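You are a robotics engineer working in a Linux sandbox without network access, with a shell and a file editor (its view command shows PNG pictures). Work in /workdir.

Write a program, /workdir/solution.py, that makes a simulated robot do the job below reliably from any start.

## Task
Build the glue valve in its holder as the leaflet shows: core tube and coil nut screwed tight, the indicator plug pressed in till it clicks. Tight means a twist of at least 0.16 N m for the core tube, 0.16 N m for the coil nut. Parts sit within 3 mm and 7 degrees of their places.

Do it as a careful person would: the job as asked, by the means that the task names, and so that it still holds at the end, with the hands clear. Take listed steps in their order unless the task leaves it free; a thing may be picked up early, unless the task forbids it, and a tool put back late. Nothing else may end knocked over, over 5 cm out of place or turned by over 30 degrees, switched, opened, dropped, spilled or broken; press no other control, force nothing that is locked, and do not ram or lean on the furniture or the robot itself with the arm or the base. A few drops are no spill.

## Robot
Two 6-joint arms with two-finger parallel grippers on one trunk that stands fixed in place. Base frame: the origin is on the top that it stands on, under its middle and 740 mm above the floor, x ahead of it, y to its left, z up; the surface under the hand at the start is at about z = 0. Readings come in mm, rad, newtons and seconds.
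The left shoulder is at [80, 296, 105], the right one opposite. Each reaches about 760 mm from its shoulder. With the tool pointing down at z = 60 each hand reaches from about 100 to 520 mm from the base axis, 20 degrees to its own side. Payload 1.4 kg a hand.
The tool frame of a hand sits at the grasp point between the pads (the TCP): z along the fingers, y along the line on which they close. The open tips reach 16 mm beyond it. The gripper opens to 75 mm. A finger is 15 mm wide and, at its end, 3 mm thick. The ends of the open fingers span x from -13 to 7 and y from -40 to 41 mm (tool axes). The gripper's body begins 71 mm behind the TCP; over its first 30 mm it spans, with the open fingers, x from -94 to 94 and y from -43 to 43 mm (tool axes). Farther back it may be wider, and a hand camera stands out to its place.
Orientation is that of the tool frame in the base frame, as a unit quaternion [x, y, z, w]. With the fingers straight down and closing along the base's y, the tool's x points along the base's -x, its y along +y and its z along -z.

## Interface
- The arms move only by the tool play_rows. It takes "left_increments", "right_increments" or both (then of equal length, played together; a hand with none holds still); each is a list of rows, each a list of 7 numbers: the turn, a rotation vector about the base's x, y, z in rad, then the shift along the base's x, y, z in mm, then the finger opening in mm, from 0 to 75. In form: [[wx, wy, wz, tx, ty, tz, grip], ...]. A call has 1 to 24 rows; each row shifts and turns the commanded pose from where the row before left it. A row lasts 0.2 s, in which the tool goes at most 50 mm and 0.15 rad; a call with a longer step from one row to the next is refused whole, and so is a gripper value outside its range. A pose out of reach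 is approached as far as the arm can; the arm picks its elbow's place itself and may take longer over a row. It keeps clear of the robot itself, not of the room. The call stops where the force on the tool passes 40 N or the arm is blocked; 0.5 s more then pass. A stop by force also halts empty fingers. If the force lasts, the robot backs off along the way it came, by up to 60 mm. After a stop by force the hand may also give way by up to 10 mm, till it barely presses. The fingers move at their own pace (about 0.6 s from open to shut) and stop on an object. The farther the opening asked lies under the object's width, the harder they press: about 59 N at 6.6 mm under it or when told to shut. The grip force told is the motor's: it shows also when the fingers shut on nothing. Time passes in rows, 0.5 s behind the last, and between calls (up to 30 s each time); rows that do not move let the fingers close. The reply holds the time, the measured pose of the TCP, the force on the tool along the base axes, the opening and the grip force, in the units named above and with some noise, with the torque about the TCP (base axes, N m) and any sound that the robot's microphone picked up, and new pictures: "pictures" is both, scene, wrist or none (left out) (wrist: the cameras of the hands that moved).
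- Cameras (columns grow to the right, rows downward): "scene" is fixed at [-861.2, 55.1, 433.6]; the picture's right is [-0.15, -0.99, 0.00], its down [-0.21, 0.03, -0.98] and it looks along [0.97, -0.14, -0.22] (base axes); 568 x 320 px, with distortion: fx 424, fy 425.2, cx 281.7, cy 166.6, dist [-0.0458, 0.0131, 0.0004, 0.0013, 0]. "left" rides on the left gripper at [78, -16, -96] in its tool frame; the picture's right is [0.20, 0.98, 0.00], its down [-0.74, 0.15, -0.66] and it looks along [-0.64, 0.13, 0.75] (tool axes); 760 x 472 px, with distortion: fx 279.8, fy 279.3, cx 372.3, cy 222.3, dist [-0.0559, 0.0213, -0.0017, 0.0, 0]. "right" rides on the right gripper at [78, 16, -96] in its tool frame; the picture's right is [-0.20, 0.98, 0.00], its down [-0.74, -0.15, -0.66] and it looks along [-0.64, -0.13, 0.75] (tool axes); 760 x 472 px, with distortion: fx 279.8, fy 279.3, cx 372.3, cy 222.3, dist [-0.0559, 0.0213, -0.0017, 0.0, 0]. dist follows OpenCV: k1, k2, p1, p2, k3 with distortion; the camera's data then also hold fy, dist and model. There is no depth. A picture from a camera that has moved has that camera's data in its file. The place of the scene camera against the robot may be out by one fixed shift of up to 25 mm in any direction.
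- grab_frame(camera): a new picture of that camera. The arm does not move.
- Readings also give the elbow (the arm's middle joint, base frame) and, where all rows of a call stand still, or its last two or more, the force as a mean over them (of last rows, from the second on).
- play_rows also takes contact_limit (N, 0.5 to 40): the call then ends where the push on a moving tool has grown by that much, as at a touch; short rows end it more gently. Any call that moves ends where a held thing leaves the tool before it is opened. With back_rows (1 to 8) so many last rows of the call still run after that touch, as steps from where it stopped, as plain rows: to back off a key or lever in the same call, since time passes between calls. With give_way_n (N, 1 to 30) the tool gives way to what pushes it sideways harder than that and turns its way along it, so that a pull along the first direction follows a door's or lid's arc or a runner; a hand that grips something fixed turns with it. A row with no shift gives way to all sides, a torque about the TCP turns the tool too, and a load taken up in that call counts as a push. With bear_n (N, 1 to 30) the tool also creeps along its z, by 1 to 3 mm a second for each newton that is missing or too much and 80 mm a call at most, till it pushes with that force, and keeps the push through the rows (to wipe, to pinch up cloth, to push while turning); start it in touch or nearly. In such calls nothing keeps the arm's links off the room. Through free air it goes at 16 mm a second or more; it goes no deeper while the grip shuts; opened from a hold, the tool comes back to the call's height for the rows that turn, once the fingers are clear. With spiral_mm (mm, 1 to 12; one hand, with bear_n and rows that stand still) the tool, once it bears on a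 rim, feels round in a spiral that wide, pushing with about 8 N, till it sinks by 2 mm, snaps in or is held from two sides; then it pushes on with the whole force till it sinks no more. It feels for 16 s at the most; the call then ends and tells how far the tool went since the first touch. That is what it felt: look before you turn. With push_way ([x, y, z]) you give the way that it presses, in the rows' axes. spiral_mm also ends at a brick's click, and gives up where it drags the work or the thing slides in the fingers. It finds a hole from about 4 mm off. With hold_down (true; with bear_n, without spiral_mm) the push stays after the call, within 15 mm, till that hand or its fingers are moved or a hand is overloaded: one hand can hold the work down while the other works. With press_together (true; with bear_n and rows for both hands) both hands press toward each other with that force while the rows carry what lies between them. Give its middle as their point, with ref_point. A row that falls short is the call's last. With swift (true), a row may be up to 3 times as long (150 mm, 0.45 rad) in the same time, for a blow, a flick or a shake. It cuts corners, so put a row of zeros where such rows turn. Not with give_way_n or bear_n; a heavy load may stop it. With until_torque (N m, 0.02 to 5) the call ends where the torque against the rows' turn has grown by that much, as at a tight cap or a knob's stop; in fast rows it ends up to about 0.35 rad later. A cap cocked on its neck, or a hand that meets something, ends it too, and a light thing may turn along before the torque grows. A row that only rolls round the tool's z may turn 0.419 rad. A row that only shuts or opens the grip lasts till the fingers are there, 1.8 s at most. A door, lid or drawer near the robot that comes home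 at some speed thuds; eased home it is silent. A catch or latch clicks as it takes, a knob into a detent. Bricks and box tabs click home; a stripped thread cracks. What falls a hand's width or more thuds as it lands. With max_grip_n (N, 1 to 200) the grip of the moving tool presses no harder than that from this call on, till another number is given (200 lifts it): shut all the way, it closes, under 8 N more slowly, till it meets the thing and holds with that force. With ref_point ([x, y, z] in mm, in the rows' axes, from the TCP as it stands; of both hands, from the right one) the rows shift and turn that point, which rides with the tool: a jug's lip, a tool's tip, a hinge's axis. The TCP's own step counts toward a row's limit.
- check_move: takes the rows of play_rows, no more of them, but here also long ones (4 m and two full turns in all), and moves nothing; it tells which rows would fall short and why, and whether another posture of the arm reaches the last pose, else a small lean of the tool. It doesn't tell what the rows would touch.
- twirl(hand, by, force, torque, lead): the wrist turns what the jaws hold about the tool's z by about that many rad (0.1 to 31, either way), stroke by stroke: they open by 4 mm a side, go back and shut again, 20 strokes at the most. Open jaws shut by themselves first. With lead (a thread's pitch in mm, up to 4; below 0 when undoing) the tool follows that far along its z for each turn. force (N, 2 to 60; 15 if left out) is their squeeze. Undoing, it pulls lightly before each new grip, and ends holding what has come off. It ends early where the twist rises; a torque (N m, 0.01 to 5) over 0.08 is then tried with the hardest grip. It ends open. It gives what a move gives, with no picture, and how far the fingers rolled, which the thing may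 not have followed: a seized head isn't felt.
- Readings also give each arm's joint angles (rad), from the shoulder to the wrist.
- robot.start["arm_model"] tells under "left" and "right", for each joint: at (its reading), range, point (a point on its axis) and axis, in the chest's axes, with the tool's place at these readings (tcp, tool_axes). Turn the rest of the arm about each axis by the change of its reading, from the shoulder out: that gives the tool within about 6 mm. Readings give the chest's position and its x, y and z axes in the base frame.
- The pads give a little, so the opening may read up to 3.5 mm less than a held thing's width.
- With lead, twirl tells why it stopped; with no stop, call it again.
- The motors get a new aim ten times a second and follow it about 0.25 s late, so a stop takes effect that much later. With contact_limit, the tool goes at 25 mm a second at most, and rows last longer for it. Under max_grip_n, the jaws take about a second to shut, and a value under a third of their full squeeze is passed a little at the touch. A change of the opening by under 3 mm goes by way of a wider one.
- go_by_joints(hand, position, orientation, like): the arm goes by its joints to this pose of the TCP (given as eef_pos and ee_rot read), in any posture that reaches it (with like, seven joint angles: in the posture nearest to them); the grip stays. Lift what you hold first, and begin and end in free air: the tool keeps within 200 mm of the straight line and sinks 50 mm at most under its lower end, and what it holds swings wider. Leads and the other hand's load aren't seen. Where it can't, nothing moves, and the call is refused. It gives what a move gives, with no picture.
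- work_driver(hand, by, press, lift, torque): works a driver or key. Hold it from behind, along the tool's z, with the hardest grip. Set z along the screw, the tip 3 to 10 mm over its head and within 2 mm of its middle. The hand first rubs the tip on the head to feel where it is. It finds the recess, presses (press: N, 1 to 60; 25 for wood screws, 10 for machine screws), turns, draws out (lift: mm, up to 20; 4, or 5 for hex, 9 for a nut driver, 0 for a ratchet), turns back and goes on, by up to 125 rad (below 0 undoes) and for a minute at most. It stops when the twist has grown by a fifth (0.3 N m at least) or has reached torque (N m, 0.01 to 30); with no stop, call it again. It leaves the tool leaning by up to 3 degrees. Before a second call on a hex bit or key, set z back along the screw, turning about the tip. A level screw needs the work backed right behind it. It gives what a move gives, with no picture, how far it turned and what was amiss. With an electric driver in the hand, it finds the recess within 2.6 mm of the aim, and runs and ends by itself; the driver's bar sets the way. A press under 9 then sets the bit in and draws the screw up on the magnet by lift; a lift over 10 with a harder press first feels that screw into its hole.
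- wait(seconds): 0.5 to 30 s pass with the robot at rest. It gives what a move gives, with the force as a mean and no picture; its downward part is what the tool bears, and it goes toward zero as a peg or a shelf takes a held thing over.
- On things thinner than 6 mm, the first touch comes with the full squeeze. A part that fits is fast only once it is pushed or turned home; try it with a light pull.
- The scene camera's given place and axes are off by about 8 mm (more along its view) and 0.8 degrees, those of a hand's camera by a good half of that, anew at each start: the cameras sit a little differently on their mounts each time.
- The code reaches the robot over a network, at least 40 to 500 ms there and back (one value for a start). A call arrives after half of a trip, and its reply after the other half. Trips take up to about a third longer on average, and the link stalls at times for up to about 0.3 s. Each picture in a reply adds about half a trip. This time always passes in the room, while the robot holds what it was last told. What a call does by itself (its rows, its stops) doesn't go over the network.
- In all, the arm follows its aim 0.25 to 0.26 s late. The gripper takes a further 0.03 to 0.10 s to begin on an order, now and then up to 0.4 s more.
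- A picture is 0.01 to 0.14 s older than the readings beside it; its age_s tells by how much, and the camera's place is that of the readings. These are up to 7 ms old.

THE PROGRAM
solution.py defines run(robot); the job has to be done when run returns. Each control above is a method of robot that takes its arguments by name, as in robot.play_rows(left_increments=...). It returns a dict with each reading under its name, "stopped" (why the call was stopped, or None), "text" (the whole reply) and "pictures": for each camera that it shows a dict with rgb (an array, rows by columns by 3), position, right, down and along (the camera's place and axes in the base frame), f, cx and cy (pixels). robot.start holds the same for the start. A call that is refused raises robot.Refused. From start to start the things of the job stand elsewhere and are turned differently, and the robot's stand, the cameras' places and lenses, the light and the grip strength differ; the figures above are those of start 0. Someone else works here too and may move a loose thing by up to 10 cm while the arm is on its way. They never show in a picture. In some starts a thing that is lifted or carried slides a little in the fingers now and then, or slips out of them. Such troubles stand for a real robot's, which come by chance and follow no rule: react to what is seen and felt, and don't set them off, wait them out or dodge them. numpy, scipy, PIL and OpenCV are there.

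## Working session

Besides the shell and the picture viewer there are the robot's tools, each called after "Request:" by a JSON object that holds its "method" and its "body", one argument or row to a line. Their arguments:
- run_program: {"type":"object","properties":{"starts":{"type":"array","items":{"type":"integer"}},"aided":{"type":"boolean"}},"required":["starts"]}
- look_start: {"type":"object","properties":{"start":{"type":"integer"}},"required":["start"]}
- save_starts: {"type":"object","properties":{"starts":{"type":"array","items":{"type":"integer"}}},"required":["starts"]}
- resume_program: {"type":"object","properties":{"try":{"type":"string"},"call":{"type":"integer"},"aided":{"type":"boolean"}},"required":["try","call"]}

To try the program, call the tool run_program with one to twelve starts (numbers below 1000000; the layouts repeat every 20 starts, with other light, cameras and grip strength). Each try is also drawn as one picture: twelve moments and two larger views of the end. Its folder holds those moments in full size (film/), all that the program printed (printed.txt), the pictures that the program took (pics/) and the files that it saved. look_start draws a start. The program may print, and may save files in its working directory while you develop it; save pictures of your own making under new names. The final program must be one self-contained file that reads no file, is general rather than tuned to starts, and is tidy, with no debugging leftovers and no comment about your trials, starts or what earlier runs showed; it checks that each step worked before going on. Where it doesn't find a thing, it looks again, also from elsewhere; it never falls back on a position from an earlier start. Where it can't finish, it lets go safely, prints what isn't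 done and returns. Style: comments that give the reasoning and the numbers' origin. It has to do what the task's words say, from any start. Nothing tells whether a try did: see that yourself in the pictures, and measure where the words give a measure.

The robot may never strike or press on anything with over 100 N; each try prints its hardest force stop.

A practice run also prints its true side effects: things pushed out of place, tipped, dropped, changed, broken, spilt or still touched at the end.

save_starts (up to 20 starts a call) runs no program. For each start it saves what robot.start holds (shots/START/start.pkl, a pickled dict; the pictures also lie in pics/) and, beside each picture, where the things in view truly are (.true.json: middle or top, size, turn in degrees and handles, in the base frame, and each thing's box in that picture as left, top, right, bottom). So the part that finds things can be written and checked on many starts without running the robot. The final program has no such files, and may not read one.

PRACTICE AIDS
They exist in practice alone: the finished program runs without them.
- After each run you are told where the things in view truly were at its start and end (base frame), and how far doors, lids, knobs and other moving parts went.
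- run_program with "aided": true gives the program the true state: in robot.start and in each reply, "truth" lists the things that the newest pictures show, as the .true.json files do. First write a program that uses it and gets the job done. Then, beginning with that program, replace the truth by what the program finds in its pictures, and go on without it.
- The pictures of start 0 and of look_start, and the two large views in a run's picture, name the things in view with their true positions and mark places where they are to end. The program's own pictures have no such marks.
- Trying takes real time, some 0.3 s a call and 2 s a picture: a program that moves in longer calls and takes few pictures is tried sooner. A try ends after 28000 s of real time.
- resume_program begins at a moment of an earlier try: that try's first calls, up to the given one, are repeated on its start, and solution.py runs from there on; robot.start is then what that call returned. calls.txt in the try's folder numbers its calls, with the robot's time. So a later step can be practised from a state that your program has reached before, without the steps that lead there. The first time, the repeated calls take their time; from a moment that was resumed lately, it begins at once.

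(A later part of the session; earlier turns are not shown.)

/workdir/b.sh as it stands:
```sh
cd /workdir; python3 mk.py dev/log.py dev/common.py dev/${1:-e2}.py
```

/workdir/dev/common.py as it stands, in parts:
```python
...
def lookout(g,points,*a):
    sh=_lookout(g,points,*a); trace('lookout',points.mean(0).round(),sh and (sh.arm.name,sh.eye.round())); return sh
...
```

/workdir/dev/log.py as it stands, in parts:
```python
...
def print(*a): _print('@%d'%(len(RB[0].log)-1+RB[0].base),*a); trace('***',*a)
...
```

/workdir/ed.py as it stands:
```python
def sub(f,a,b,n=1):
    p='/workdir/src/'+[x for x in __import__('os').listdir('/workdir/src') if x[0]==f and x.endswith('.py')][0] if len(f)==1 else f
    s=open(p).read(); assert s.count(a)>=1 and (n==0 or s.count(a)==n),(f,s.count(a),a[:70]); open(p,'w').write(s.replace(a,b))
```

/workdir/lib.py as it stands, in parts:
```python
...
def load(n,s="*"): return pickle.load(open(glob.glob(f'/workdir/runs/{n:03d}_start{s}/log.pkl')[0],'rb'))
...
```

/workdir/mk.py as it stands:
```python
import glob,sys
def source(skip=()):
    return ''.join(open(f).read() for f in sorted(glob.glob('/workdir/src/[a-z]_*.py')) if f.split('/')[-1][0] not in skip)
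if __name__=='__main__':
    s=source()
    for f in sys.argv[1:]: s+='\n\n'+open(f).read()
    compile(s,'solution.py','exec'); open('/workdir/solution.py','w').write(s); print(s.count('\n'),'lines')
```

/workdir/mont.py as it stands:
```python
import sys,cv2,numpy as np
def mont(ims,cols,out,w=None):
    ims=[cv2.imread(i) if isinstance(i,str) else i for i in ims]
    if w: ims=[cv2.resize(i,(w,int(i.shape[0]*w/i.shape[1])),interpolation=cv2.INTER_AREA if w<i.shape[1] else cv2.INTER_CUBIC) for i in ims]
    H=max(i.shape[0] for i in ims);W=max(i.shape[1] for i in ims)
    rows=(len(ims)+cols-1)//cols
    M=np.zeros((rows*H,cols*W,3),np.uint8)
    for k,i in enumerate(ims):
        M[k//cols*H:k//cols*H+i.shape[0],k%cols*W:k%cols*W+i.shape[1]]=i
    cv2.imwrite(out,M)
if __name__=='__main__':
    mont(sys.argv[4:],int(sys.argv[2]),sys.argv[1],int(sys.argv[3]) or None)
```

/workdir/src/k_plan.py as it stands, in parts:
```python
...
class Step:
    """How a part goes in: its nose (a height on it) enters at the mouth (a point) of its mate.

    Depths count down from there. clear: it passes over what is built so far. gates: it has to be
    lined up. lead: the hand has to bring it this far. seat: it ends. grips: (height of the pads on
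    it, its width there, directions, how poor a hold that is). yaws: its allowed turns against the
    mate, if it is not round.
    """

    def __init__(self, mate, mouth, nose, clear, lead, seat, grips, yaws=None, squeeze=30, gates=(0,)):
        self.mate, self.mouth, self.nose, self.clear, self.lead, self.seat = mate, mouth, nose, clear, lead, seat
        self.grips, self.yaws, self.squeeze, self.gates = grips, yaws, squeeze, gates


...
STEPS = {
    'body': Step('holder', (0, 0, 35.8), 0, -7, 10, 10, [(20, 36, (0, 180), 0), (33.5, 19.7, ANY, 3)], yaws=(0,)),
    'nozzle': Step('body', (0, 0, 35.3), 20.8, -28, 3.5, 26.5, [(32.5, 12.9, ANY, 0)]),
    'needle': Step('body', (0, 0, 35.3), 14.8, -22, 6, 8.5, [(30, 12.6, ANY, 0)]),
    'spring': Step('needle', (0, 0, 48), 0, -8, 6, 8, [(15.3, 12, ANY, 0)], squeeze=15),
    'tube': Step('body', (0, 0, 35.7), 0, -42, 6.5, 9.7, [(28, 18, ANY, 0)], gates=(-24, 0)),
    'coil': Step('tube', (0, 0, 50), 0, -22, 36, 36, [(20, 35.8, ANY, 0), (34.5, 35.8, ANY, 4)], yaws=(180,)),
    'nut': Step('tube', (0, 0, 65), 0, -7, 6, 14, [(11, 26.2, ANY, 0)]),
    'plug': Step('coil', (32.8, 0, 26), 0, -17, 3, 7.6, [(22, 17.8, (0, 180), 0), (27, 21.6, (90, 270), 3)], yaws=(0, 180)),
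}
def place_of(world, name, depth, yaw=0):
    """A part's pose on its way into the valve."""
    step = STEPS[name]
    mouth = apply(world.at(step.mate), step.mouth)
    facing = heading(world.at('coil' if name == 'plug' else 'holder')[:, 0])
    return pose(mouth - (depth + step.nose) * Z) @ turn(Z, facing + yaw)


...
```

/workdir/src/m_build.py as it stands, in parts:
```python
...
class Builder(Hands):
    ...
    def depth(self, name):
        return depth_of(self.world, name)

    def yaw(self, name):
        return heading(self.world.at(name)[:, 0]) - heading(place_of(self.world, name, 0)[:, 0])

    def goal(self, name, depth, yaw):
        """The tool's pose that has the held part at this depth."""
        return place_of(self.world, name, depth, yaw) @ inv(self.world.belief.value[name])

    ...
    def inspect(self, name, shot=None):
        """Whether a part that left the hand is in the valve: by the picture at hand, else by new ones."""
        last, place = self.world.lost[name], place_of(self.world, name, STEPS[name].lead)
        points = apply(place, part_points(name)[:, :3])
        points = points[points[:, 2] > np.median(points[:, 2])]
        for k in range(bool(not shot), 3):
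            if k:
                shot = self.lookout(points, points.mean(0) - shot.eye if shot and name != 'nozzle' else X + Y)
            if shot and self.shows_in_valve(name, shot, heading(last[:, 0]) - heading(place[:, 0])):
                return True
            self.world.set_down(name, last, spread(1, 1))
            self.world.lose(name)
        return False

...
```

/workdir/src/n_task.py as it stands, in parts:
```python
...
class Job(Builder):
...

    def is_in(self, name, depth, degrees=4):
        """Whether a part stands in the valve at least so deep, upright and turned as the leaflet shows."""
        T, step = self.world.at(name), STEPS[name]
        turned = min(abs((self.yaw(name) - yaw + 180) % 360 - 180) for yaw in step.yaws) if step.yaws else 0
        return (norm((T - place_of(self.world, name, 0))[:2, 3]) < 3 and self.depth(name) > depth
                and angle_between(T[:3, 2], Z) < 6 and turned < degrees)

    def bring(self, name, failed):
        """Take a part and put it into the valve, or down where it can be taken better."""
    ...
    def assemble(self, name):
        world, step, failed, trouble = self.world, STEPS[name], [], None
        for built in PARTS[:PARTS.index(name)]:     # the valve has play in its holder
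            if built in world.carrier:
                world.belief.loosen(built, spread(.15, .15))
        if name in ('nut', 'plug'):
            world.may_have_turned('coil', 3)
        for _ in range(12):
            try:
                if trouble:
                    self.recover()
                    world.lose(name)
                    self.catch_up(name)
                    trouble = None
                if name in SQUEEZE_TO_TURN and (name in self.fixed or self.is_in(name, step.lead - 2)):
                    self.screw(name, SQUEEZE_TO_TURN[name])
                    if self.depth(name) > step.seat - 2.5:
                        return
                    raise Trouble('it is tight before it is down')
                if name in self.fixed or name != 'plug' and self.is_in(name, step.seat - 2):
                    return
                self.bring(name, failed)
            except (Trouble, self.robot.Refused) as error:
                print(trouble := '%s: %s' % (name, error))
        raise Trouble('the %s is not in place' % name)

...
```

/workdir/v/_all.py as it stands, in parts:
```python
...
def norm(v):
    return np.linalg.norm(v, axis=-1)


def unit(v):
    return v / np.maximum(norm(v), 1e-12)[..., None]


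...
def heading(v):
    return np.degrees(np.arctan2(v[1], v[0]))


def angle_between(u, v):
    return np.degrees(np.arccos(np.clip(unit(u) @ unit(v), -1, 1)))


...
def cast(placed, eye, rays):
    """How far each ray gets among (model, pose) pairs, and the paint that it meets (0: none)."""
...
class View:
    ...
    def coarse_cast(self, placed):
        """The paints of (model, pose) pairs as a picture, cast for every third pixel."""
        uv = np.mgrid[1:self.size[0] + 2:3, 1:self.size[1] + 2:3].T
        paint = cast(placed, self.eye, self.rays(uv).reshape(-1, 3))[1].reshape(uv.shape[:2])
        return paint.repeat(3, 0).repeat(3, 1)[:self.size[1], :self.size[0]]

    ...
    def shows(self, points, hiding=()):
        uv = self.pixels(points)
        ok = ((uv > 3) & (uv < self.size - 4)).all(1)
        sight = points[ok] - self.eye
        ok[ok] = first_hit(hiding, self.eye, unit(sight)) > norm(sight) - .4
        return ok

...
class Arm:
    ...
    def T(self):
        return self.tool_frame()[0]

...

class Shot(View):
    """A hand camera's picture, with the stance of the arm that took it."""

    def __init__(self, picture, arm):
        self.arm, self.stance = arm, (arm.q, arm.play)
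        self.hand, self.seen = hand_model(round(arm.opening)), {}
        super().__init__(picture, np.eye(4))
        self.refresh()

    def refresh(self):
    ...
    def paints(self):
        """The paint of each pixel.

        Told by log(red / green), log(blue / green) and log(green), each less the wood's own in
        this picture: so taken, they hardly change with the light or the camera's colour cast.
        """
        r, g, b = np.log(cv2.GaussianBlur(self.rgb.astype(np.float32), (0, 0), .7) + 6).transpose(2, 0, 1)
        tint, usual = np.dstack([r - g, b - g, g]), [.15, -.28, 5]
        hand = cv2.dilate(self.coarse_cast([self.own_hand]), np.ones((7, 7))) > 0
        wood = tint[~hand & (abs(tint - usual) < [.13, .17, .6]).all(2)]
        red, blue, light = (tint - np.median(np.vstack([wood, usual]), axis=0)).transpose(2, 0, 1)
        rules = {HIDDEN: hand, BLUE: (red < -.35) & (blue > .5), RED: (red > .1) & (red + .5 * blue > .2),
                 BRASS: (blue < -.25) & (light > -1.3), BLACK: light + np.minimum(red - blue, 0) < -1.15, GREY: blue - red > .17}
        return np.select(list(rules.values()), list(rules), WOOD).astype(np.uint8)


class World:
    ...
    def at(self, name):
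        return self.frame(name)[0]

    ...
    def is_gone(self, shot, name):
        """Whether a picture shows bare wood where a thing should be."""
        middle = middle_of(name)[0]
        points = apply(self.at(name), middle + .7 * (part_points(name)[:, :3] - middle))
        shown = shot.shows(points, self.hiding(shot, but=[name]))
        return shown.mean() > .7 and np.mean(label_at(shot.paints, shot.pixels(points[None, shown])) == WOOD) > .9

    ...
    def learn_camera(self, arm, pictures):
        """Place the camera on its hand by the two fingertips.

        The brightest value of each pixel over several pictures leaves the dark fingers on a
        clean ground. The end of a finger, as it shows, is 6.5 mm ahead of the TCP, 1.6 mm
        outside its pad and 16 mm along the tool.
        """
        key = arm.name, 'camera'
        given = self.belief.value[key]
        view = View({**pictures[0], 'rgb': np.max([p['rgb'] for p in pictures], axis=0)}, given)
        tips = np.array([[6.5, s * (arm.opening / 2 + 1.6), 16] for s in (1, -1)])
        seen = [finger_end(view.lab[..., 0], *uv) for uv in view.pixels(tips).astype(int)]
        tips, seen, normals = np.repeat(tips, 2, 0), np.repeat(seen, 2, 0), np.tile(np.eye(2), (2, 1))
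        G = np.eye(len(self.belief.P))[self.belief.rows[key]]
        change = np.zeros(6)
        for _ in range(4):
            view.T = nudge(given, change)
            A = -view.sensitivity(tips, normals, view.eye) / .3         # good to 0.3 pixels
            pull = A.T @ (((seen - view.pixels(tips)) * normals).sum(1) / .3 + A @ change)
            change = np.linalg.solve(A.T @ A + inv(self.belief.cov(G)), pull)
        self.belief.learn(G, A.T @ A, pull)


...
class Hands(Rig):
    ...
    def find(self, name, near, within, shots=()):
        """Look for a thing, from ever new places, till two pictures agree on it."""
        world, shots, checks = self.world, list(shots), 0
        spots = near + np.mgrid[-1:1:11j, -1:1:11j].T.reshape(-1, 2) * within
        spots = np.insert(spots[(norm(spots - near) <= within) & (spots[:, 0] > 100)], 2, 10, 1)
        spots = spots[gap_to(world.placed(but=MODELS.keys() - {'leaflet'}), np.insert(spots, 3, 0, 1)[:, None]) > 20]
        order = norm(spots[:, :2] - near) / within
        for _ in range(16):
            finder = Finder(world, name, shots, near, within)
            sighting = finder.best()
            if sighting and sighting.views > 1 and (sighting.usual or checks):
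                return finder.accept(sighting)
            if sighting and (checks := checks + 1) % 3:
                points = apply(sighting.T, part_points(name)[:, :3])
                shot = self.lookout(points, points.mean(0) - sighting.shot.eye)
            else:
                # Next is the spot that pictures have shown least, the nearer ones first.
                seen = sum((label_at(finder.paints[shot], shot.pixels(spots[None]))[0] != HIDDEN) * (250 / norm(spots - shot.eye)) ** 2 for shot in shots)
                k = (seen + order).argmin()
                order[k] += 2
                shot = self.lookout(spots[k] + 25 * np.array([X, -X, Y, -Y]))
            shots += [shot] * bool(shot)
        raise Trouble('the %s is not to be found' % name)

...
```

View /workdir/v/a.png

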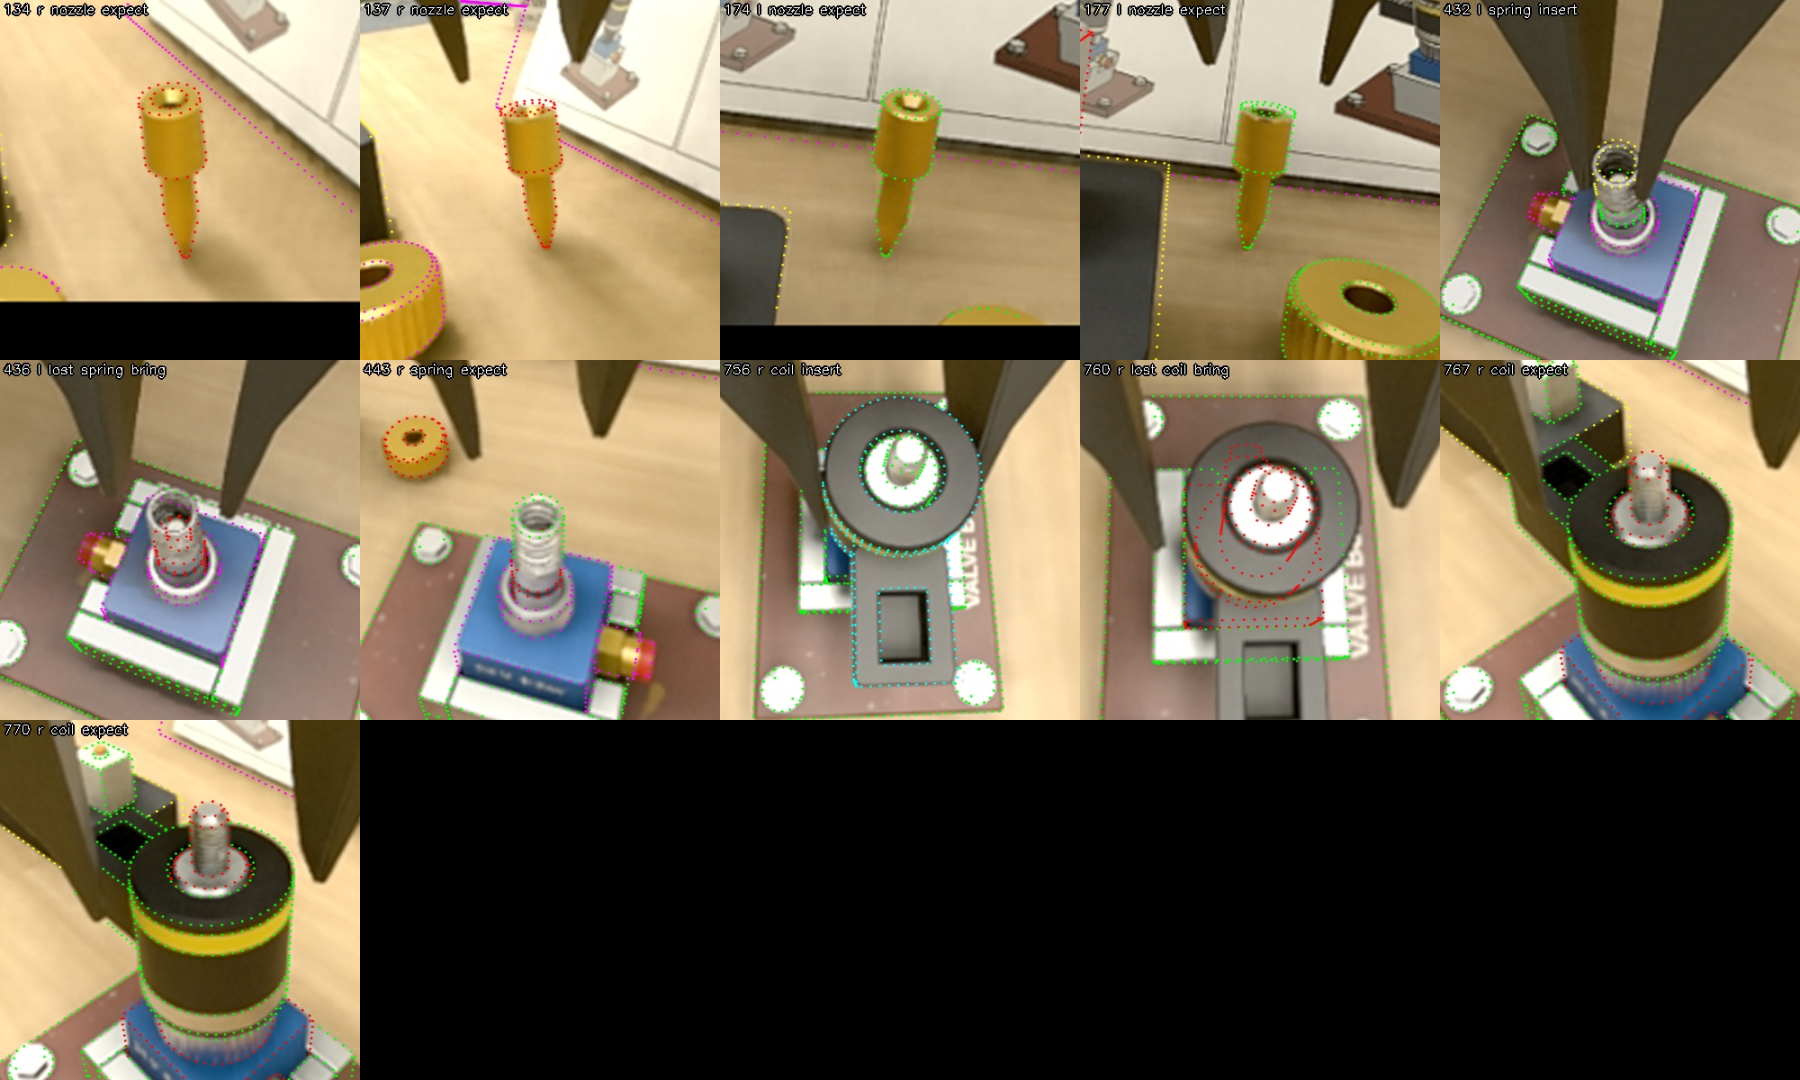

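```bash
cd /workdir; cat > z1.py <<'P'
from lib import *
L=load(33,4); ims=[]
for n in (137,177,220,260):
    e=L[n]; h=list(e['rep']['pictures'])[0]; p=e['rep']['pictures'][h]; rgb=cv2.imdecode(p['rgb'],1)
    ims.append(cv2.rotate(np.ascontiguousarray(rgb[:,:,::-1]),cv2.ROTATE_180))
mont(ims,2,'v/a.png')
P
python3 z1.py; cat src/h_find.py
```

```text
# ---------------------------------------------------------------- finding things

KEY = {**dict.fromkeys(MODELS, GREY), 'holder': RED, 'rack': BLACK, 'coil': BLACK, 'body': BLUE, 'nozzle': BRASS, 'nut': BRASS}

IN_RACK = {'spring': 24, 'plug': 21}        # the height of the part's foot in one of the rack's four holes

# What a pixel (column: the paint seen) says for a thing that has a paint there (row). Steel
# mirrors the wood. The first row is for a margin round the thing, where it should have ended.
#                 wood blue brass grey black red hidden
GAIN = np.array([[0, -1, -1, -1, -1, -1, -.1],
                 [-1, 1, -.5, .2, .3, -.5, 0],
                 [-.7, -.5, 1, -.3, 0, -.2, 0],
                 [-.25, -.5, -.5, 1, 0, -.5, 0],
                 [-1, -.3, .2, .2, 1, -.3, 0],
                 [-.7, -.5, 0, 0, .2, 1, 0]], np.float32)


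def blobs(mask):
    """Middle and size (pixels) of each connected patch of a mask."""
    mask = cv2.morphologyEx(mask.astype(np.uint8), cv2.MORPH_OPEN, np.ones((2, 2)))
    stats, middles = cv2.connectedComponentsWithStats(cv2.morphologyEx(mask, cv2.MORPH_CLOSE, np.ones((5, 5))))[2:]
    return zip(middles[1:], stats[1:, cv2.CC_STAT_AREA])


def middle_of(name):
    corners = corners_of(MODELS[name])
    return (corners.min(0) + corners.max(0)) / 2, norm(np.ptp(corners, axis=0)) / 2


def resting(name, R, spot=(0, 0)):
    """The pose in which a thing, turned by R, touches the bench with its middle over a spot."""
    return pose(np.r_[spot - apply(R, middle_of(name)[0])[:2], -apply(R, part_points(name)[:, :3])[:, 2].min()]) @ R


def ways_to_rest(name):
    """How a thing can be turned when it rests on the bench: upright first, then lying with its x up."""
    upright, lying, over = turn(Y, (0, -90, 180))
    return {'holder': [upright], 'rack': [upright], 'needle': [lying],
            'tube': [upright, turn(Y, -99.5)]                   # on its collar's rim and its shoulder
            }.get(name, [upright, lying, over] + [*turn(X, (-90, 90))] * (name not in ROUND))


@functools.lru_cache
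def stances(name):
    """The same as poses, at turns 20 degrees apart."""
    return [resting(name, spin @ R) for R in ways_to_rest(name)
            for spin in turn(Z, [0] if name in ROUND and abs(R[2, 2]) > .9 else range(0, 360, 20))]


Sighting = collections.namedtuple('Sighting', 'merit T shot views usual')     # views: in how many its edges fit


class Finder:
    """Looks for one thing in some pictures: first by its paints, then by its edges."""

    def __init__(self, world, name, shots, near, within):
        self.world, self.name, self.shots, self.near, self.within = world, name, shots, near, within
        self.middle, self.radius = middle_of(name)
        self.paints = {shot: world.unexplained(shot, name) for shot in shots}

    def match(self, shot, T, reach):
        """How well the thing's paints agree with a picture (up to 1), and its pose, best shifted by
        up to `reach` sixteenths of its radius."""
        middle = apply(T, self.middle)
        centre, step = shot.pixels(middle), self.radius * shot.K[0, 0] / max((middle - shot.eye) @ shot.T[:3, 2], 50) / 16
        grid = lambda n: centre + step * np.mgrid[-n:n + 1, -n:n + 1].T
        drawn = cast([(MODELS[self.name], T)], shot.eye, shot.rays(grid(19)).reshape(-1, 3))[1].reshape(39, 39)
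        seen = label_at(self.paints[shot], grid(19 + reach))
        margin = cv2.dilate(drawn, np.ones((7, 7))).astype(bool) & ~cv2.dilate(drawn, np.ones((3, 3))).astype(bool)
        mean = lambda paint, mask: cv2.matchTemplate(GAIN[paint][seen], mask.astype(np.float32), cv2.TM_CCORR) / max(mask.sum(), 1)
        weights = np.sqrt(np.bincount(drawn[drawn > 0]))        # small patches, like the red inlet, tell the turn
        scores = mean(0, margin) + sum(mean(paint, drawn == paint) * w / weights.sum() for paint, w in enumerate(weights) if w)
        best = np.unravel_index(scores.argmax(), scores.shape)
        return scores[best], pose(shot.at_height(grid(reach)[best], middle[2]) - middle) @ T

    def guesses(self, shot):
        """For each patch of the thing's main paint and of about its size, the stances that match best."""
        leaflet = [(MODELS[name], self.world.at(name)) for name in self.world.carrier if name == 'leaflet']
        for centre, pixels in blobs(self.paints[shot] == KEY[self.name]):
            spot = shot.at_height(centre, 15)
            sight = spot - shot.eye
            size = np.sqrt(pixels) * (sight @ shot.T[:3, 2]) / shot.K[0, 0] / self.radius
            within = min(400 + 4 * self.radius, first_hit(leaflet, shot.eye, unit(sight)[None])[0])
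            if norm(sight) < within and .25 < size < 2.2 and pixels > 20 and norm(spot[:2] - self.near) < self.within:
                poses = [pose(shot.at_height(centre, m[2]) - m) @ T for T in stances(self.name) for m in [apply(T, self.middle)]
                         if self.name != 'holder' or T[:3, 1] @ spot > 0]           # its lettering faces the worker
                yield from sorted((self.match(shot, T, 8) for T in poses), key=lambda match: -match[0] * self.usual(match[1]))[:3]

    def seats(self):
        """For the spring and the plug: each hole of the rack, with the picture that shows it best."""
        for x in (-66, -22, 22, 66) if self.name in IN_RACK and 'rack' in self.world.carrier else ():
            T = self.world.at('rack') @ pose((x, 0, IN_RACK[self.name]))
            yield T, self.shots[self.scores(T).argmax()]

    def spots(self):
        """The likeliest poses on the bench, each with the picture that gave it."""
        guesses = [(score, T, shot) for shot in self.shots for score, T in self.guesses(shot) if score > .1]
        things, distinct = self.world.placed(but=[self.name, 'holder']), []
        for _, T, shot in sorted(guesses, key=lambda guess: -guess[0]):
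            if len(distinct) < 20 and not any(self.alike(T, other) for other, _ in distinct):
                distinct += [(T, shot)] * int(gap_to(things, moved_balls(T, part_points(self.name))[None])[0] > -7)
        for T, shot in sorted(distinct, key=lambda guess: -self.scores(guess[0]).sum() * self.usual(guess[0]))[:6]:
            middle = pose(apply(T, self.middle))
            turned = [self.match(shot, middle @ spin @ inv(middle) @ T, 3) for spin in turn(Z, range(-15, 16, 5))]
            yield max(turned, key=lambda match: match[0])[1], shot

    def scores(self, T):
        """The paints' agreement in each picture; those from afar count less."""
        return np.array([self.match(shot, T, 5)[0] * min(1, 350 / norm(shot.eye - T[:3, 3])) ** 2 for shot in self.shots])

    def alike(self, T, other):
        turned = angle_between(T[:3, 2], other[:3, 2]) if self.name in ROUND else norm(rotvec(T @ inv(other))) / DEG
        return turned < 25 and norm(apply(T, self.middle) - apply(other, self.middle)) < self.radius / 2

    def usual(self, T):
        """Of stances that look much alike, the one in which such a thing is laid out is the likelier."""
        return 1.25 if abs(T[2, 2] - ways_to_rest(self.name)[0][2, 2]) < .1 else 1

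    def check(self, shot, T):
        """Lay the model on the picture's edges. Gives their quality and the pose, at the same height."""
        cov = self.world.belief.cov(against((T, 0), shot.frame)) + self.world.looseness(self.name, T)
        fit = Fit(shot, MODELS[self.name], T, cov, self.world.hiding(shot, but=[self.name]))
        was, found = apply(T, self.middle), apply(fit.T, self.middle)
        spin = turn(Z, rotvec(fit.T @ inv(T))[2] / DEG)
        return fit.quality * min(1, fit.count / 30), pose(shot.at_height(shot.pixels(found), was[2])) @ spin @ pose(-was) @ T

    def best(self):
        """The best sighting, or None. The edges of other things fit to 0.35 at most."""
        for guesses in (self.seats(), self.spots()) if self.shots else ():
            found = []
            for T, shot in guesses:
                quality, T = self.check(shot, T)
                paint = self.scores(T)
                others = [self.shots[k] for k in np.argsort(-paint)[:3] if paint[k] > .1 and self.shots[k] is not shot]
                edges = np.array([quality] + [self.check(other, T)[0] for other in others[:2]])
                if edges.max() > .36 and paint.max() > .15:
                    found.append(Sighting(edges.mean() * paint.clip(-.1).sum() * self.usual(T), T, shot, (edges > .36).sum(), self.usual(T) > 1))
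            if found:
                return max(found, key=lambda sighting: sighting.merit)

    def accept(self, sighting):
        T, first, world = sighting.T, sighting.shot, self.world
        aside = np.sqrt(world.belief.cov(against((T, 0), first.frame)).diagonal()[:2].max())
        world.set_down(self.name, T, world.looseness(self.name, T) + spread((aside, aside, 0), 0))
        world.review(sorted(self.shots, key=lambda shot: (shot is not first, shot.arm is not first.arm, norm(shot.eye - T[:3, 3]))), [self.name])


def find_leaflet(world):
    """It stands behind the holder, facing the same way: a footprint with wood before and beside it."""
    cell, best = 5, []
    spots = np.mgrid[-450:451:cell, 0:451:cell].T
    shape = np.ones((22, 96), np.float32)           # 110 x 480 mm
    shape[6:, 6:-6] = -.5
    for yaw in range(-12, 13, 2):
        T = world.at('holder') @ turn(Z, yaw)
        wood = world.wood_at(apply(T, np.insert(spots, 2, 0, -1))[..., :2]).astype(np.float32)
        _, score, _, (u, v) = cv2.minMaxLoc(cv2.matchTemplate(wood, shape, cv2.TM_CCORR))
        best.append((score / abs(shape).sum(), T @ pose((*spots[v, u] + [47.5 * cell, 5.5 * cell + 96], 0))))
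    return max(best, key=lambda found: found[0])[1]
```

View /workdir/v/a.png

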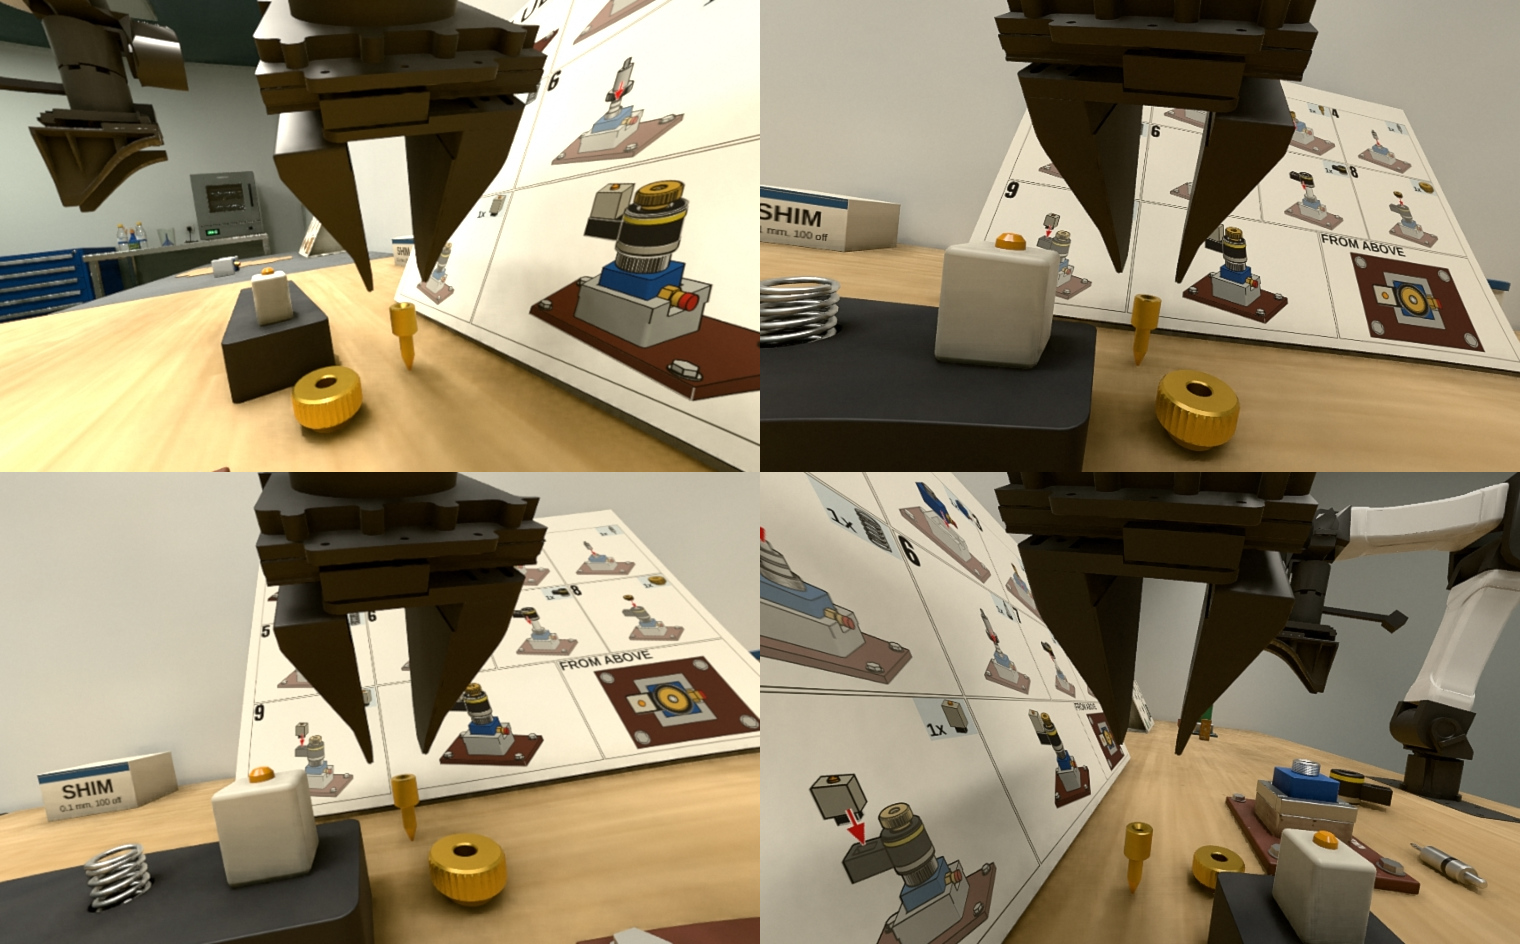

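```bash
cd /workdir; cat > z2.py <<'P'
from lib import *
for run,s in ((33,4),(33,6),(33,0),(29,1),(29,2),(29,5),(33,7),(33,8)):
    L=load(run,s); out={'left':[],'right':[]}
    for n,e in list(enumerate(L)):
        for h,p in e['rep'].get('pictures',{}).items():
            if h not in out or n==0 or (n>50 and len(out[h])>40): continue
            rgb=cv2.imdecode(p['rgb'],1)[::3,::3]; r,g,b=np.log(rgb.astype(np.float32)+6).transpose(2,0,1); tint=np.dstack([r-g,b-g,g])
            uv=np.mgrid[0:760:3,0:472:3].T; d=np.concatenate([(uv-[p['cx'],p['cy']])/p['f'],np.ones(uv.shape[:2]+(1,))],-1)@np.array([p['right'],p['down'],p['along']]); d=unit(d)
            m=(abs(tint-[.15,-.28,5])<[.13,.17,.6]).all(2)
            a=np.median(tint[m],0); m2=m&(d[...,2]<-.45); b=np.median(tint[m2],0) if m2.sum()>50 else a*np.nan
            out[h].append(np.r_[n,a,b,m2.mean()])
    for h,o in out.items():
        o=np.array(o); print(run,s,h,len(o),'all',np.nanpercentile(o[:,1:4],[0,50,100],0).T.ravel(),'down',np.nanpercentile(o[:,4:7],[0,50,100],0).T.ravel(),'survey',np.median(o[:6,1:3],0), 'min share %.2f'%o[:,7].min())
P
python3 z2.py
```

```text
33 4 left 41 all [ 0.05  0.18  0.19 -0.38 -0.34 -0.13  4.98  5.14  5.31] down [ 0.18  0.19  0.2  -0.4  -0.38 -0.34  4.94  5.1   5.26] survey [ 0.18 -0.35] min share 0.02
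33 4 right 41 all [ 0.06  0.18  0.19 -0.38 -0.36 -0.14  5.12  5.31  5.39] down [ 0.07  0.19  0.2  -0.41 -0.37 -0.2   5.08  5.3   5.41] survey [ 0.17 -0.36] min share 0.06
33 6 left 6 all [ 0.19  0.2   0.2  -0.33 -0.31 -0.3   4.74  4.97  5.08] down [ 0.19  0.2   0.2  -0.33 -0.31 -0.3   4.74  4.94  5.06] survey [ 0.2  -0.31] min share 0.05
33 6 right 41 all [ 0.13  0.14  0.15 -0.27 -0.25 -0.23  4.96  5.08  5.22] down [ 0.13  0.14  0.15 -0.29 -0.25 -0.23  4.93  5.08  5.2 ] survey [ 0.14 -0.27] min share 0.07
33 0 left 6 all [ 0.12  0.13  0.13 -0.29 -0.26 -0.25  4.8   5.03  5.05] down [ 0.12  0.13  0.13 -0.29 -0.26 -0.25  4.8   5.02  5.04] survey [ 0.13 -0.26] min share 0.05
33 0 right 41 all [ 0.1   0.1   0.11 -0.27 -0.26 -0.24  4.95  5.04  5.14] down [ 0.1   0.1   0.12 -0.28 -0.26 -0.24  4.88  5.04  5.14] survey [ 0.1  -0.26] min share 0.11
29 1 left 41 all [ 0.1   0.11  0.12 -0.26 -0.26 -0.24  4.86  4.97  5.06] down [ 0.1   0.12  0.12 -0.29 -0.27 -0.24  4.78  4.96  5.07] survey [ 0.11 -0.25] min share 0.06
29 1 right 41 all [ 0.11  0.12  0.12 -0.28 -0.26 -0.25  4.96  5.05  5.14] down [ 0.11  0.12  0.12 -0.28 -0.26 -0.25  4.96  5.04  5.14] survey [ 0.12 -0.26] min share 0.24
29 2 left 41 all [ 0.14  0.15  0.15 -0.33 -0.32 -0.3   4.82  4.92  5.06] down [ 0.14  0.15  0.16 -0.33 -0.32 -0.3   4.82  4.92  5.06] survey [ 0.15 -0.31] min share 0.18
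29 2 right 41 all [ 0.15  0.16  0.17 -0.33 -0.29 -0.29  4.84  4.94  5.09] down [ 0.16  0.17  0.18 -0.35 -0.34 -0.32  4.8   4.9   5.09] survey [ 0.17 -0.32] min share 0.10
29 5 left 41 all [ 0.19  0.2   0.21 -0.38 -0.34 -0.32  4.86  4.98  5.06] down [ 0.19  0.2   0.22 -0.41 -0.34 -0.32  4.8   4.98  5.07] survey [ 0.2  -0.35] min share 0.16
29 5 right 41 all [ 0.2   0.2   0.21 -0.35 -0.33 -0.32  4.76  4.97  5.06] down [ 0.2   0.2   0.22 -0.39 -0.33 -0.32  4.72  4.96  5.05] survey [ 0.2  -0.33] min share 0.08
33 7 left 41 all [ 0.19  0.19  0.2  -0.34 -0.32 -0.3   4.8   4.96  5.09] down [ 0.19  0.19  0.2  -0.35 -0.32 -0.3   4.81  4.96  5.09] survey [ 0.19 -0.32] min share 0.10
33 7 right 17 all [ 0.17  0.18  0.19 -0.32 -0.31 -0.28  5.02  5.18  5.26] down [ 0.18  0.18  0.19 -0.34 -0.31 -0.29  5.02  5.16  5.27] survey [ 0.18 -0.31] min share 0.08
33 8 left 41 all [ 0.13  0.14  0.15 -0.3  -0.28 -0.26  4.83  4.97  5.07] down [ 0.13  0.14  0.15 -0.3  -0.28 -0.26  4.83  4.97  5.08] survey [ 0.14 -0.28] min share 0.15
33 8 right 8 all [ 0.15  0.16  0.16 -0.3  -0.29 -0.28  4.85  5.    5.09] down [ 0.15  0.16  0.17 -0.33 -0.29 -0.28  4.8   5.01  5.08] survey [ 0.16 -0.29] min share 0.10
```

```bash
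cd /workdir; python3 - <<'P'
from ed import sub
sub('g', '''class Shot(View):
''', '''def tints(rgb):
    """log(red / green), log(blue / green) and log(green) of each pixel."""
    r, g, b = np.log(cv2.GaussianBlur(rgb.astype(np.float32), (0, 0), .7) + 6).transpose(2, 0, 1)
    return np.dstack([r - g, b - g, g])


def wood_among(tint, usual, within):
    return np.median(np.vstack([tint[(abs(tint - usual) < within).all(-1)], usual]), axis=0)


class Shot(View):
''')
sub('g', '''        Told by log(red / green), log(blue / green) and log(green), each less the wood's own in
        this picture: so taken, they hardly change with the light or the camera's colour cast.
        """
        r, g, b = np.log(cv2.GaussianBlur(self.rgb.astype(np.float32), (0, 0), .7) + 6).transpose(2, 0, 1)
        tint, usual = np.dstack([r - g, b - g, g]), [.15, -.28, 5]
        hand = cv2.dilate(self.coarse_cast([self.own_hand]), np.ones((7, 7))) > 0
        wood = tint[~hand & (abs(tint - usual) < [.13, .17, .6]).all(2)]
        red, blue, light = (tint - np.median(np.vstack([wood, usual]), axis=0)).transpose(2, 0, 1)
''', '''        Told by its tints less the wood's own in this picture: so taken, they hardly change with
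        the light or the colour cast. In one camera the wood's hue stays within 0.03 and 0.05.
        """
        tint = tints(self.rgb)
        hand = cv2.dilate(self.coarse_cast([self.own_hand]), np.ones((7, 7))) > 0
        red, blue, light = (tint - wood_among(tint[~hand], self.arm.wood, (.06, .1, .6))).transpose(2, 0, 1)
''')
sub('g', '''        """Place the camera on its hand by the two fingertips.
''', '''        """From pictures of the bench: the wood's tints, and the camera's place by the two fingertips.
''')
sub('g', '''        key = arm.name, 'camera'
        given = self.belief.value[key]
''', '''        arm.wood = np.median([wood_among(tints(p['rgb']), (.15, -.3, 5), (.14, .2, .6)) for p in pictures], axis=0)
        key = arm.name, 'camera'
        given = self.belief.value[key]
''')
sub('g', '''        """Whether a picture shows bare wood where a thing should be."""
''', '''        """Whether a picture shows bare wood, and none of its edges, where a thing should be."""
        if name in shot.seen and shot.seen[name].quality > .4:
            return False
''')
sub('l', "shot = self.lookout(points, points.mean(0) - sighting.shot.eye)", "shot = self.lookout(points, points.mean(0) - shots[-1].eye)")
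sub('n', '''    def is_in(self, name, depth, degrees=4):
        """Whether a part stands in the valve at least so deep, upright and turned as the leaflet shows."""
        T, step = self.world.at(name), STEPS[name]
        turned = min(abs((self.yaw(name) - yaw + 180) % 360 - 180) for yaw in step.yaws) if step.yaws else 0
        return (norm((T - place_of(self.world, name, 0))[:2, 3]) < 3 and self.depth(name) > depth
                and angle_between(T[:3, 2], Z) < 6 and turned < degrees)

''', '')
sub('m', '''    def goal(self, name, depth, yaw):
''', '''    def is_in(self, name, depth=None, degrees=4):
        """Whether a part stands in the valve deep enough, upright and turned as the leaflet shows."""
        T, step = self.world.at(name), STEPS[name]
        turned = min(abs((self.yaw(name) - yaw + 180) % 360 - 180) for yaw in step.yaws) if step.yaws else 0
        return (norm((T - place_of(self.world, name, 0))[:2, 3]) < 3 and self.depth(name) > (depth or step.enough)
                and angle_between(T[:3, 2], Z) < 6 and turned < degrees)

    def goal(self, name, depth, yaw):
''')
sub('m', '''        """Whether a part that left the hand is in the valve: by the picture at hand, else by new ones."""
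''', '''        """Whether a part that left the hand is in the valve: by the picture at hand, else by new ones.

        The picture at hand is from above and tells the depth poorly, so it can only confirm.
        """
''')
sub('m', '''heading(last[:, 0]) - heading(place[:, 0])):
                return True
''', '''heading(last[:, 0]) - heading(place[:, 0])) and (k or self.is_in(name)):
                return True
''')
sub('n', "self.is_in(name, step.lead - 2)", "self.is_in(name)")
sub('n', "name != 'plug' and self.is_in(name, step.seat - 2)", "name != 'plug' and self.is_in(name)")
sub('k', '''    lined up. lead: the hand has to bring it this far. seat: it ends. grips: (height of the pads on
    it, its width there, directions, how poor a hold that is). yaws: its allowed turns against the
    mate, if it is not round.
    """

    def __init__(self, mate, mouth, nose, clear, lead, seat, grips, yaws=None, squeeze=30, gates=(0,)):
        self.mate, self.mouth, self.nose, self.clear, self.lead, self.seat = mate, mouth, nose, clear, lead, seat
''', '''    lined up. lead: the hand has to bring it this far. enough: seen this deep, it is past any catch
    (or on its thread). seat: it ends. grips: (height of the pads on it, its width there, directions,
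    how poor a hold that is). yaws: its allowed turns against the mate, if it is not round.
    """

    def __init__(self, mate, mouth, nose, depths, grips, yaws=None, squeeze=30, gates=(0,)):
        self.mate, self.mouth, self.nose = mate, mouth, nose
        self.clear, self.lead, self.enough, self.seat = depths
''')
for a,b in [("0, -7, 10, 10, ","0, (-7, 10, 8, 10), "),("20.8, -28, 3.5, 26.5, ","20.8, (-28, 3.5, 24, 26.5), "),("14.8, -22, 6, 8.5, ","14.8, (-22, 6, 6, 8.5), "),
 ("0, -8, 6, 8, ","0, (-8, 6, 4.5, 8), "),("0, -42, 6.5, 9.7, ","0, (-42, 6.5, 4.5, 9.7), "),("0, -22, 36, 36, ","0, (-22, 36, 33, 36), "),("0, -7, 6, 14, ","0, (-7, 6, 4, 14), "),("0, -17, 3, 7.6, ","0, (-17, 3, 5.5, 7.6), ")]: sub('k',a,b)
P
./b.sh; sed -n 18,30p src/k_plan.py; cat x2.py
```

```text
2146 lines


ANY = range(0, 360, 10)
STEPS = {
    'body': Step('holder', (0, 0, 35.8), 0, (-7, 10, 8, 10), [(20, 36, (0, 180), 0), (33.5, 19.7, ANY, 3)], yaws=(0,)),
    'nozzle': Step('body', (0, 0, 35.3), 20.8, (-28, 3.5, 24, 26.5), [(32.5, 12.9, ANY, 0)]),
    'needle': Step('body', (0, 0, 35.3), 14.8, (-22, 6, 6, 8.5), [(30, 12.6, ANY, 0)]),
    'spring': Step('needle', (0, 0, 48), 0, (-8, 6, 4.5, 8), [(15.3, 12, ANY, 0)], squeeze=15),
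    'tube': Step('body', (0, 0, 35.7), 0, (-42, 6.5, 4.5, 9.7), [(28, 18, ANY, 0)], gates=(-24, 0)),
    'coil': Step('tube', (0, 0, 50), 0, (-22, 36, 33, 36), [(20, 35.8, ANY, 0), (34.5, 35.8, ANY, 4)], yaws=(180,)),
    'nut': Step('tube', (0, 0, 65), 0, (-7, 6, 4, 14), [(11, 26.2, ANY, 0)]),
    'plug': Step('coil', (32.8, 0, 26), 0, (-17, 3, 5.5, 7.6), [(22, 17.8, (0, 180), 0), (27, 21.6, (90, 270), 3)], yaws=(0, 180)),
}
from rp import *
from multiprocessing import Pool
TP={r[0]:r[2] for r in pickle.load(open('v/tints.pkl','rb'))}
COL=np.array([(120,170,200),(255,60,0),(0,220,255),(255,255,255),(0,0,0),(0,0,255),(90,90,90)],np.uint8)
def err(n,T,U):
    m=middle_of(n)[0]; d=norm(apply(T,m)-apply(U,m))
    if n in ROUND: a=angle_between(T[:3,2],U[:3,2])
    else:
        a=norm(rotvec(T@inv(U)))/DEG
        if n in('rack','plug'): a=min(a,norm(rotvec(T@turn(Z,180)@inv(U)))/DEG)
    return d,a
def one(s):
    cv2.setNumThreads(1); W,shots,TR=shots_of(s); t0=time.time(); W.shots=shots; out=f'{s}:'
    for n in ['holder','rack','plug','spring','body','coil','nut','nozzle','tube','needle']:
        F=Finder(W,n,shots,*(((300,0),600) if n=='holder' else (W.at('holder')[:2,3],450))); U=TP[s][n] if n=='holder' else truth_pose(TR[n]) if n in TR else None
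        if not (B:=F.best()): out+=f' {n} NONE'; continue
        F.accept(B); T=B.T; c=(0,B.merit,0,B.views,T,B.shot); C=[]
        if n=='holder':
            sc,L=find_leaflet(W); W.set_down('leaflet',L,spread(1,1)); e=err('leaflet',L,truth_pose(TR['leaflet'])); out+=f' leaf {sc:.2f} {e[0]:.0f} {e[1]:.0f}'
        e=err(n,W.at(n),U) if U is not None else (999,999); ratio=C[1][0]/c[0] if len(C)>1 else 0
        if e[0]>30 or e[1]>30:
            sh=c[5]; sh.refresh(); m=apply(T,middle_of(n)[0]); u=sh.pixels(m).astype(int); r=45; ims=[]
            for im in (sh.rgb[:,:,::-1].copy(),COL[F.paints[sh]]):
                im=cv2.resize(cv2.copyMakeBorder(im,99,99,99,99,0)[max(u[1]+99-r,0):u[1]+99+r,max(u[0]+99-r,0):u[0]+99+r],(180,180),interpolation=cv2.INTER_NEAREST)
                for p in ((sh.outline(MODELS[n],T)[1]-u+r+.5)*2).astype(int): cv2.circle(im,tuple(map(int,p)),0,(0,255,0))
                ims.append(cv2.rotate(im,cv2.ROTATE_180))
            im=np.hstack(ims); cv2.putText(im,f'{s} {n} {m[0]:.0f},{m[1]:.0f}',(2,12),0,.45,(255,0,255),1); cv2.imwrite(f'v/bad_{s:02d}_{n}.png',im)
        out+=f' {n[:4]}{c[3]}'+(f' BAD({e[0]:.0f},{e[1]:.0f},r{ratio:.2f})' if e[0]>20 or e[1]>10 else '')
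    print(out,round(time.time()-t0),flush=True)
if __name__=='__main__':
    os.system('rm -f v/bad_*'); Pool(2).map(one,[int(a) for a in sys.argv[1:]] or range(20),1)
    if B:=sorted(glob.glob('v/bad_*')): mont(B,4,'v/a.png')
```

```bash
cd /workdir; sed -i "s/sc,L=find_leaflet(W)/sc,L=0,find_leaflet(W)/" x2.py; timeout 550 python3 x2.py
```

```text
0: leaf 0.00 17 2 hold3 rack3 plug3 spri3 body3 coil3 BAD(21,2,r0.00) nut3 nozz3 tube3 need3 32
1: leaf 0.00 11 1 hold3 rack3 plug3 spri2 body3 coil3 nut3 nozz3 tube3 need3 36
2: leaf 0.00 5 1 hold2 rack3 plug3 spri3 body3 coil3 nut3 nozz3 tube3 need2 34
3: leaf 0.00 10 0 hold3 rack3 plug3 spri3 body3 coil3 nut3 nozz3 tube2 need2 38
4: leaf 0.00 8 1 hold3 rack3 plug3 spri3 body3 coil3 nut3 nozzle NONE tube3 need3 29
5: leaf 0.00 3 0 hold3 rack3 plug3 spri3 body3 coil3 nut3 nozz3 tube3 need3 39
6: leaf 0.00 6 1 hold3 rack3 plug3 spri3 body3 coil3 nut3 nozz3 tube2 need3 BAD(11,20,r0.00) 36
7: leaf 0.00 20 2 hold3 rack3 plug2 spri3 body3 coil3 nut3 nozz3 tube3 need2 38
8: leaf 0.00 8 0 hold3 rack3 plug3 spri3 body3 coil3 nut3 nozz2 BAD(7,180,r0.00) tube3 need2 34
9: leaf 0.00 28 1 hold3 rack3 plug3 spri3 body3 coil3 nut3 nozz3 tube3 need3 31
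10: leaf 0.00 13 1 hold3 rack3 plug3 spri3 body3 coil3 nut3 nozz3 tube3 need3 31
11: leaf 0.00 4 0 hold3 rack3 plug3 spri2 body3 coil3 nut3 nozz3 tube3 need2 30
12: leaf 0.00 22 2 hold3 rack3 plug3 spri3 body3 coil3 nut2 nozz3 tube3 needle NONE 33
13: leaf 0.00 6 0 hold3 rack3 plug3 spri3 body3 coil3 nut3 nozz3 tube NONE need3 37
14: leaf 0.00 13 1 hold3 rack3 plug3 spri3 body3 coil3 nut3 nozz3 tube3 need3 30
15: leaf 0.00 17 1 hold3 rack3 plug3 spri3 body3 coil3 nut3 nozz3 tube3 need3 32
16: leaf 0.00 8 0 hold3 rack3 plug3 spri3 body3 coil3 nut3 nozz3 tube3 need2 37
17: leaf 0.00 5 0 hold3 rack3 plug3 spri2 body3 coil3 nut3 nozz3 tube3 need2 40
18: leaf 0.00 19 3 hold3 rack3 plug3 spri3 body2 coil3 nut3 nozz3 tube3 need3 36
19: leaf 0.00 18 1 hold3 rack3 plug2 BAD(266,56,r0.00) spri2 body3 coil3 nut3 nozz3 tube NONE need3 35
```

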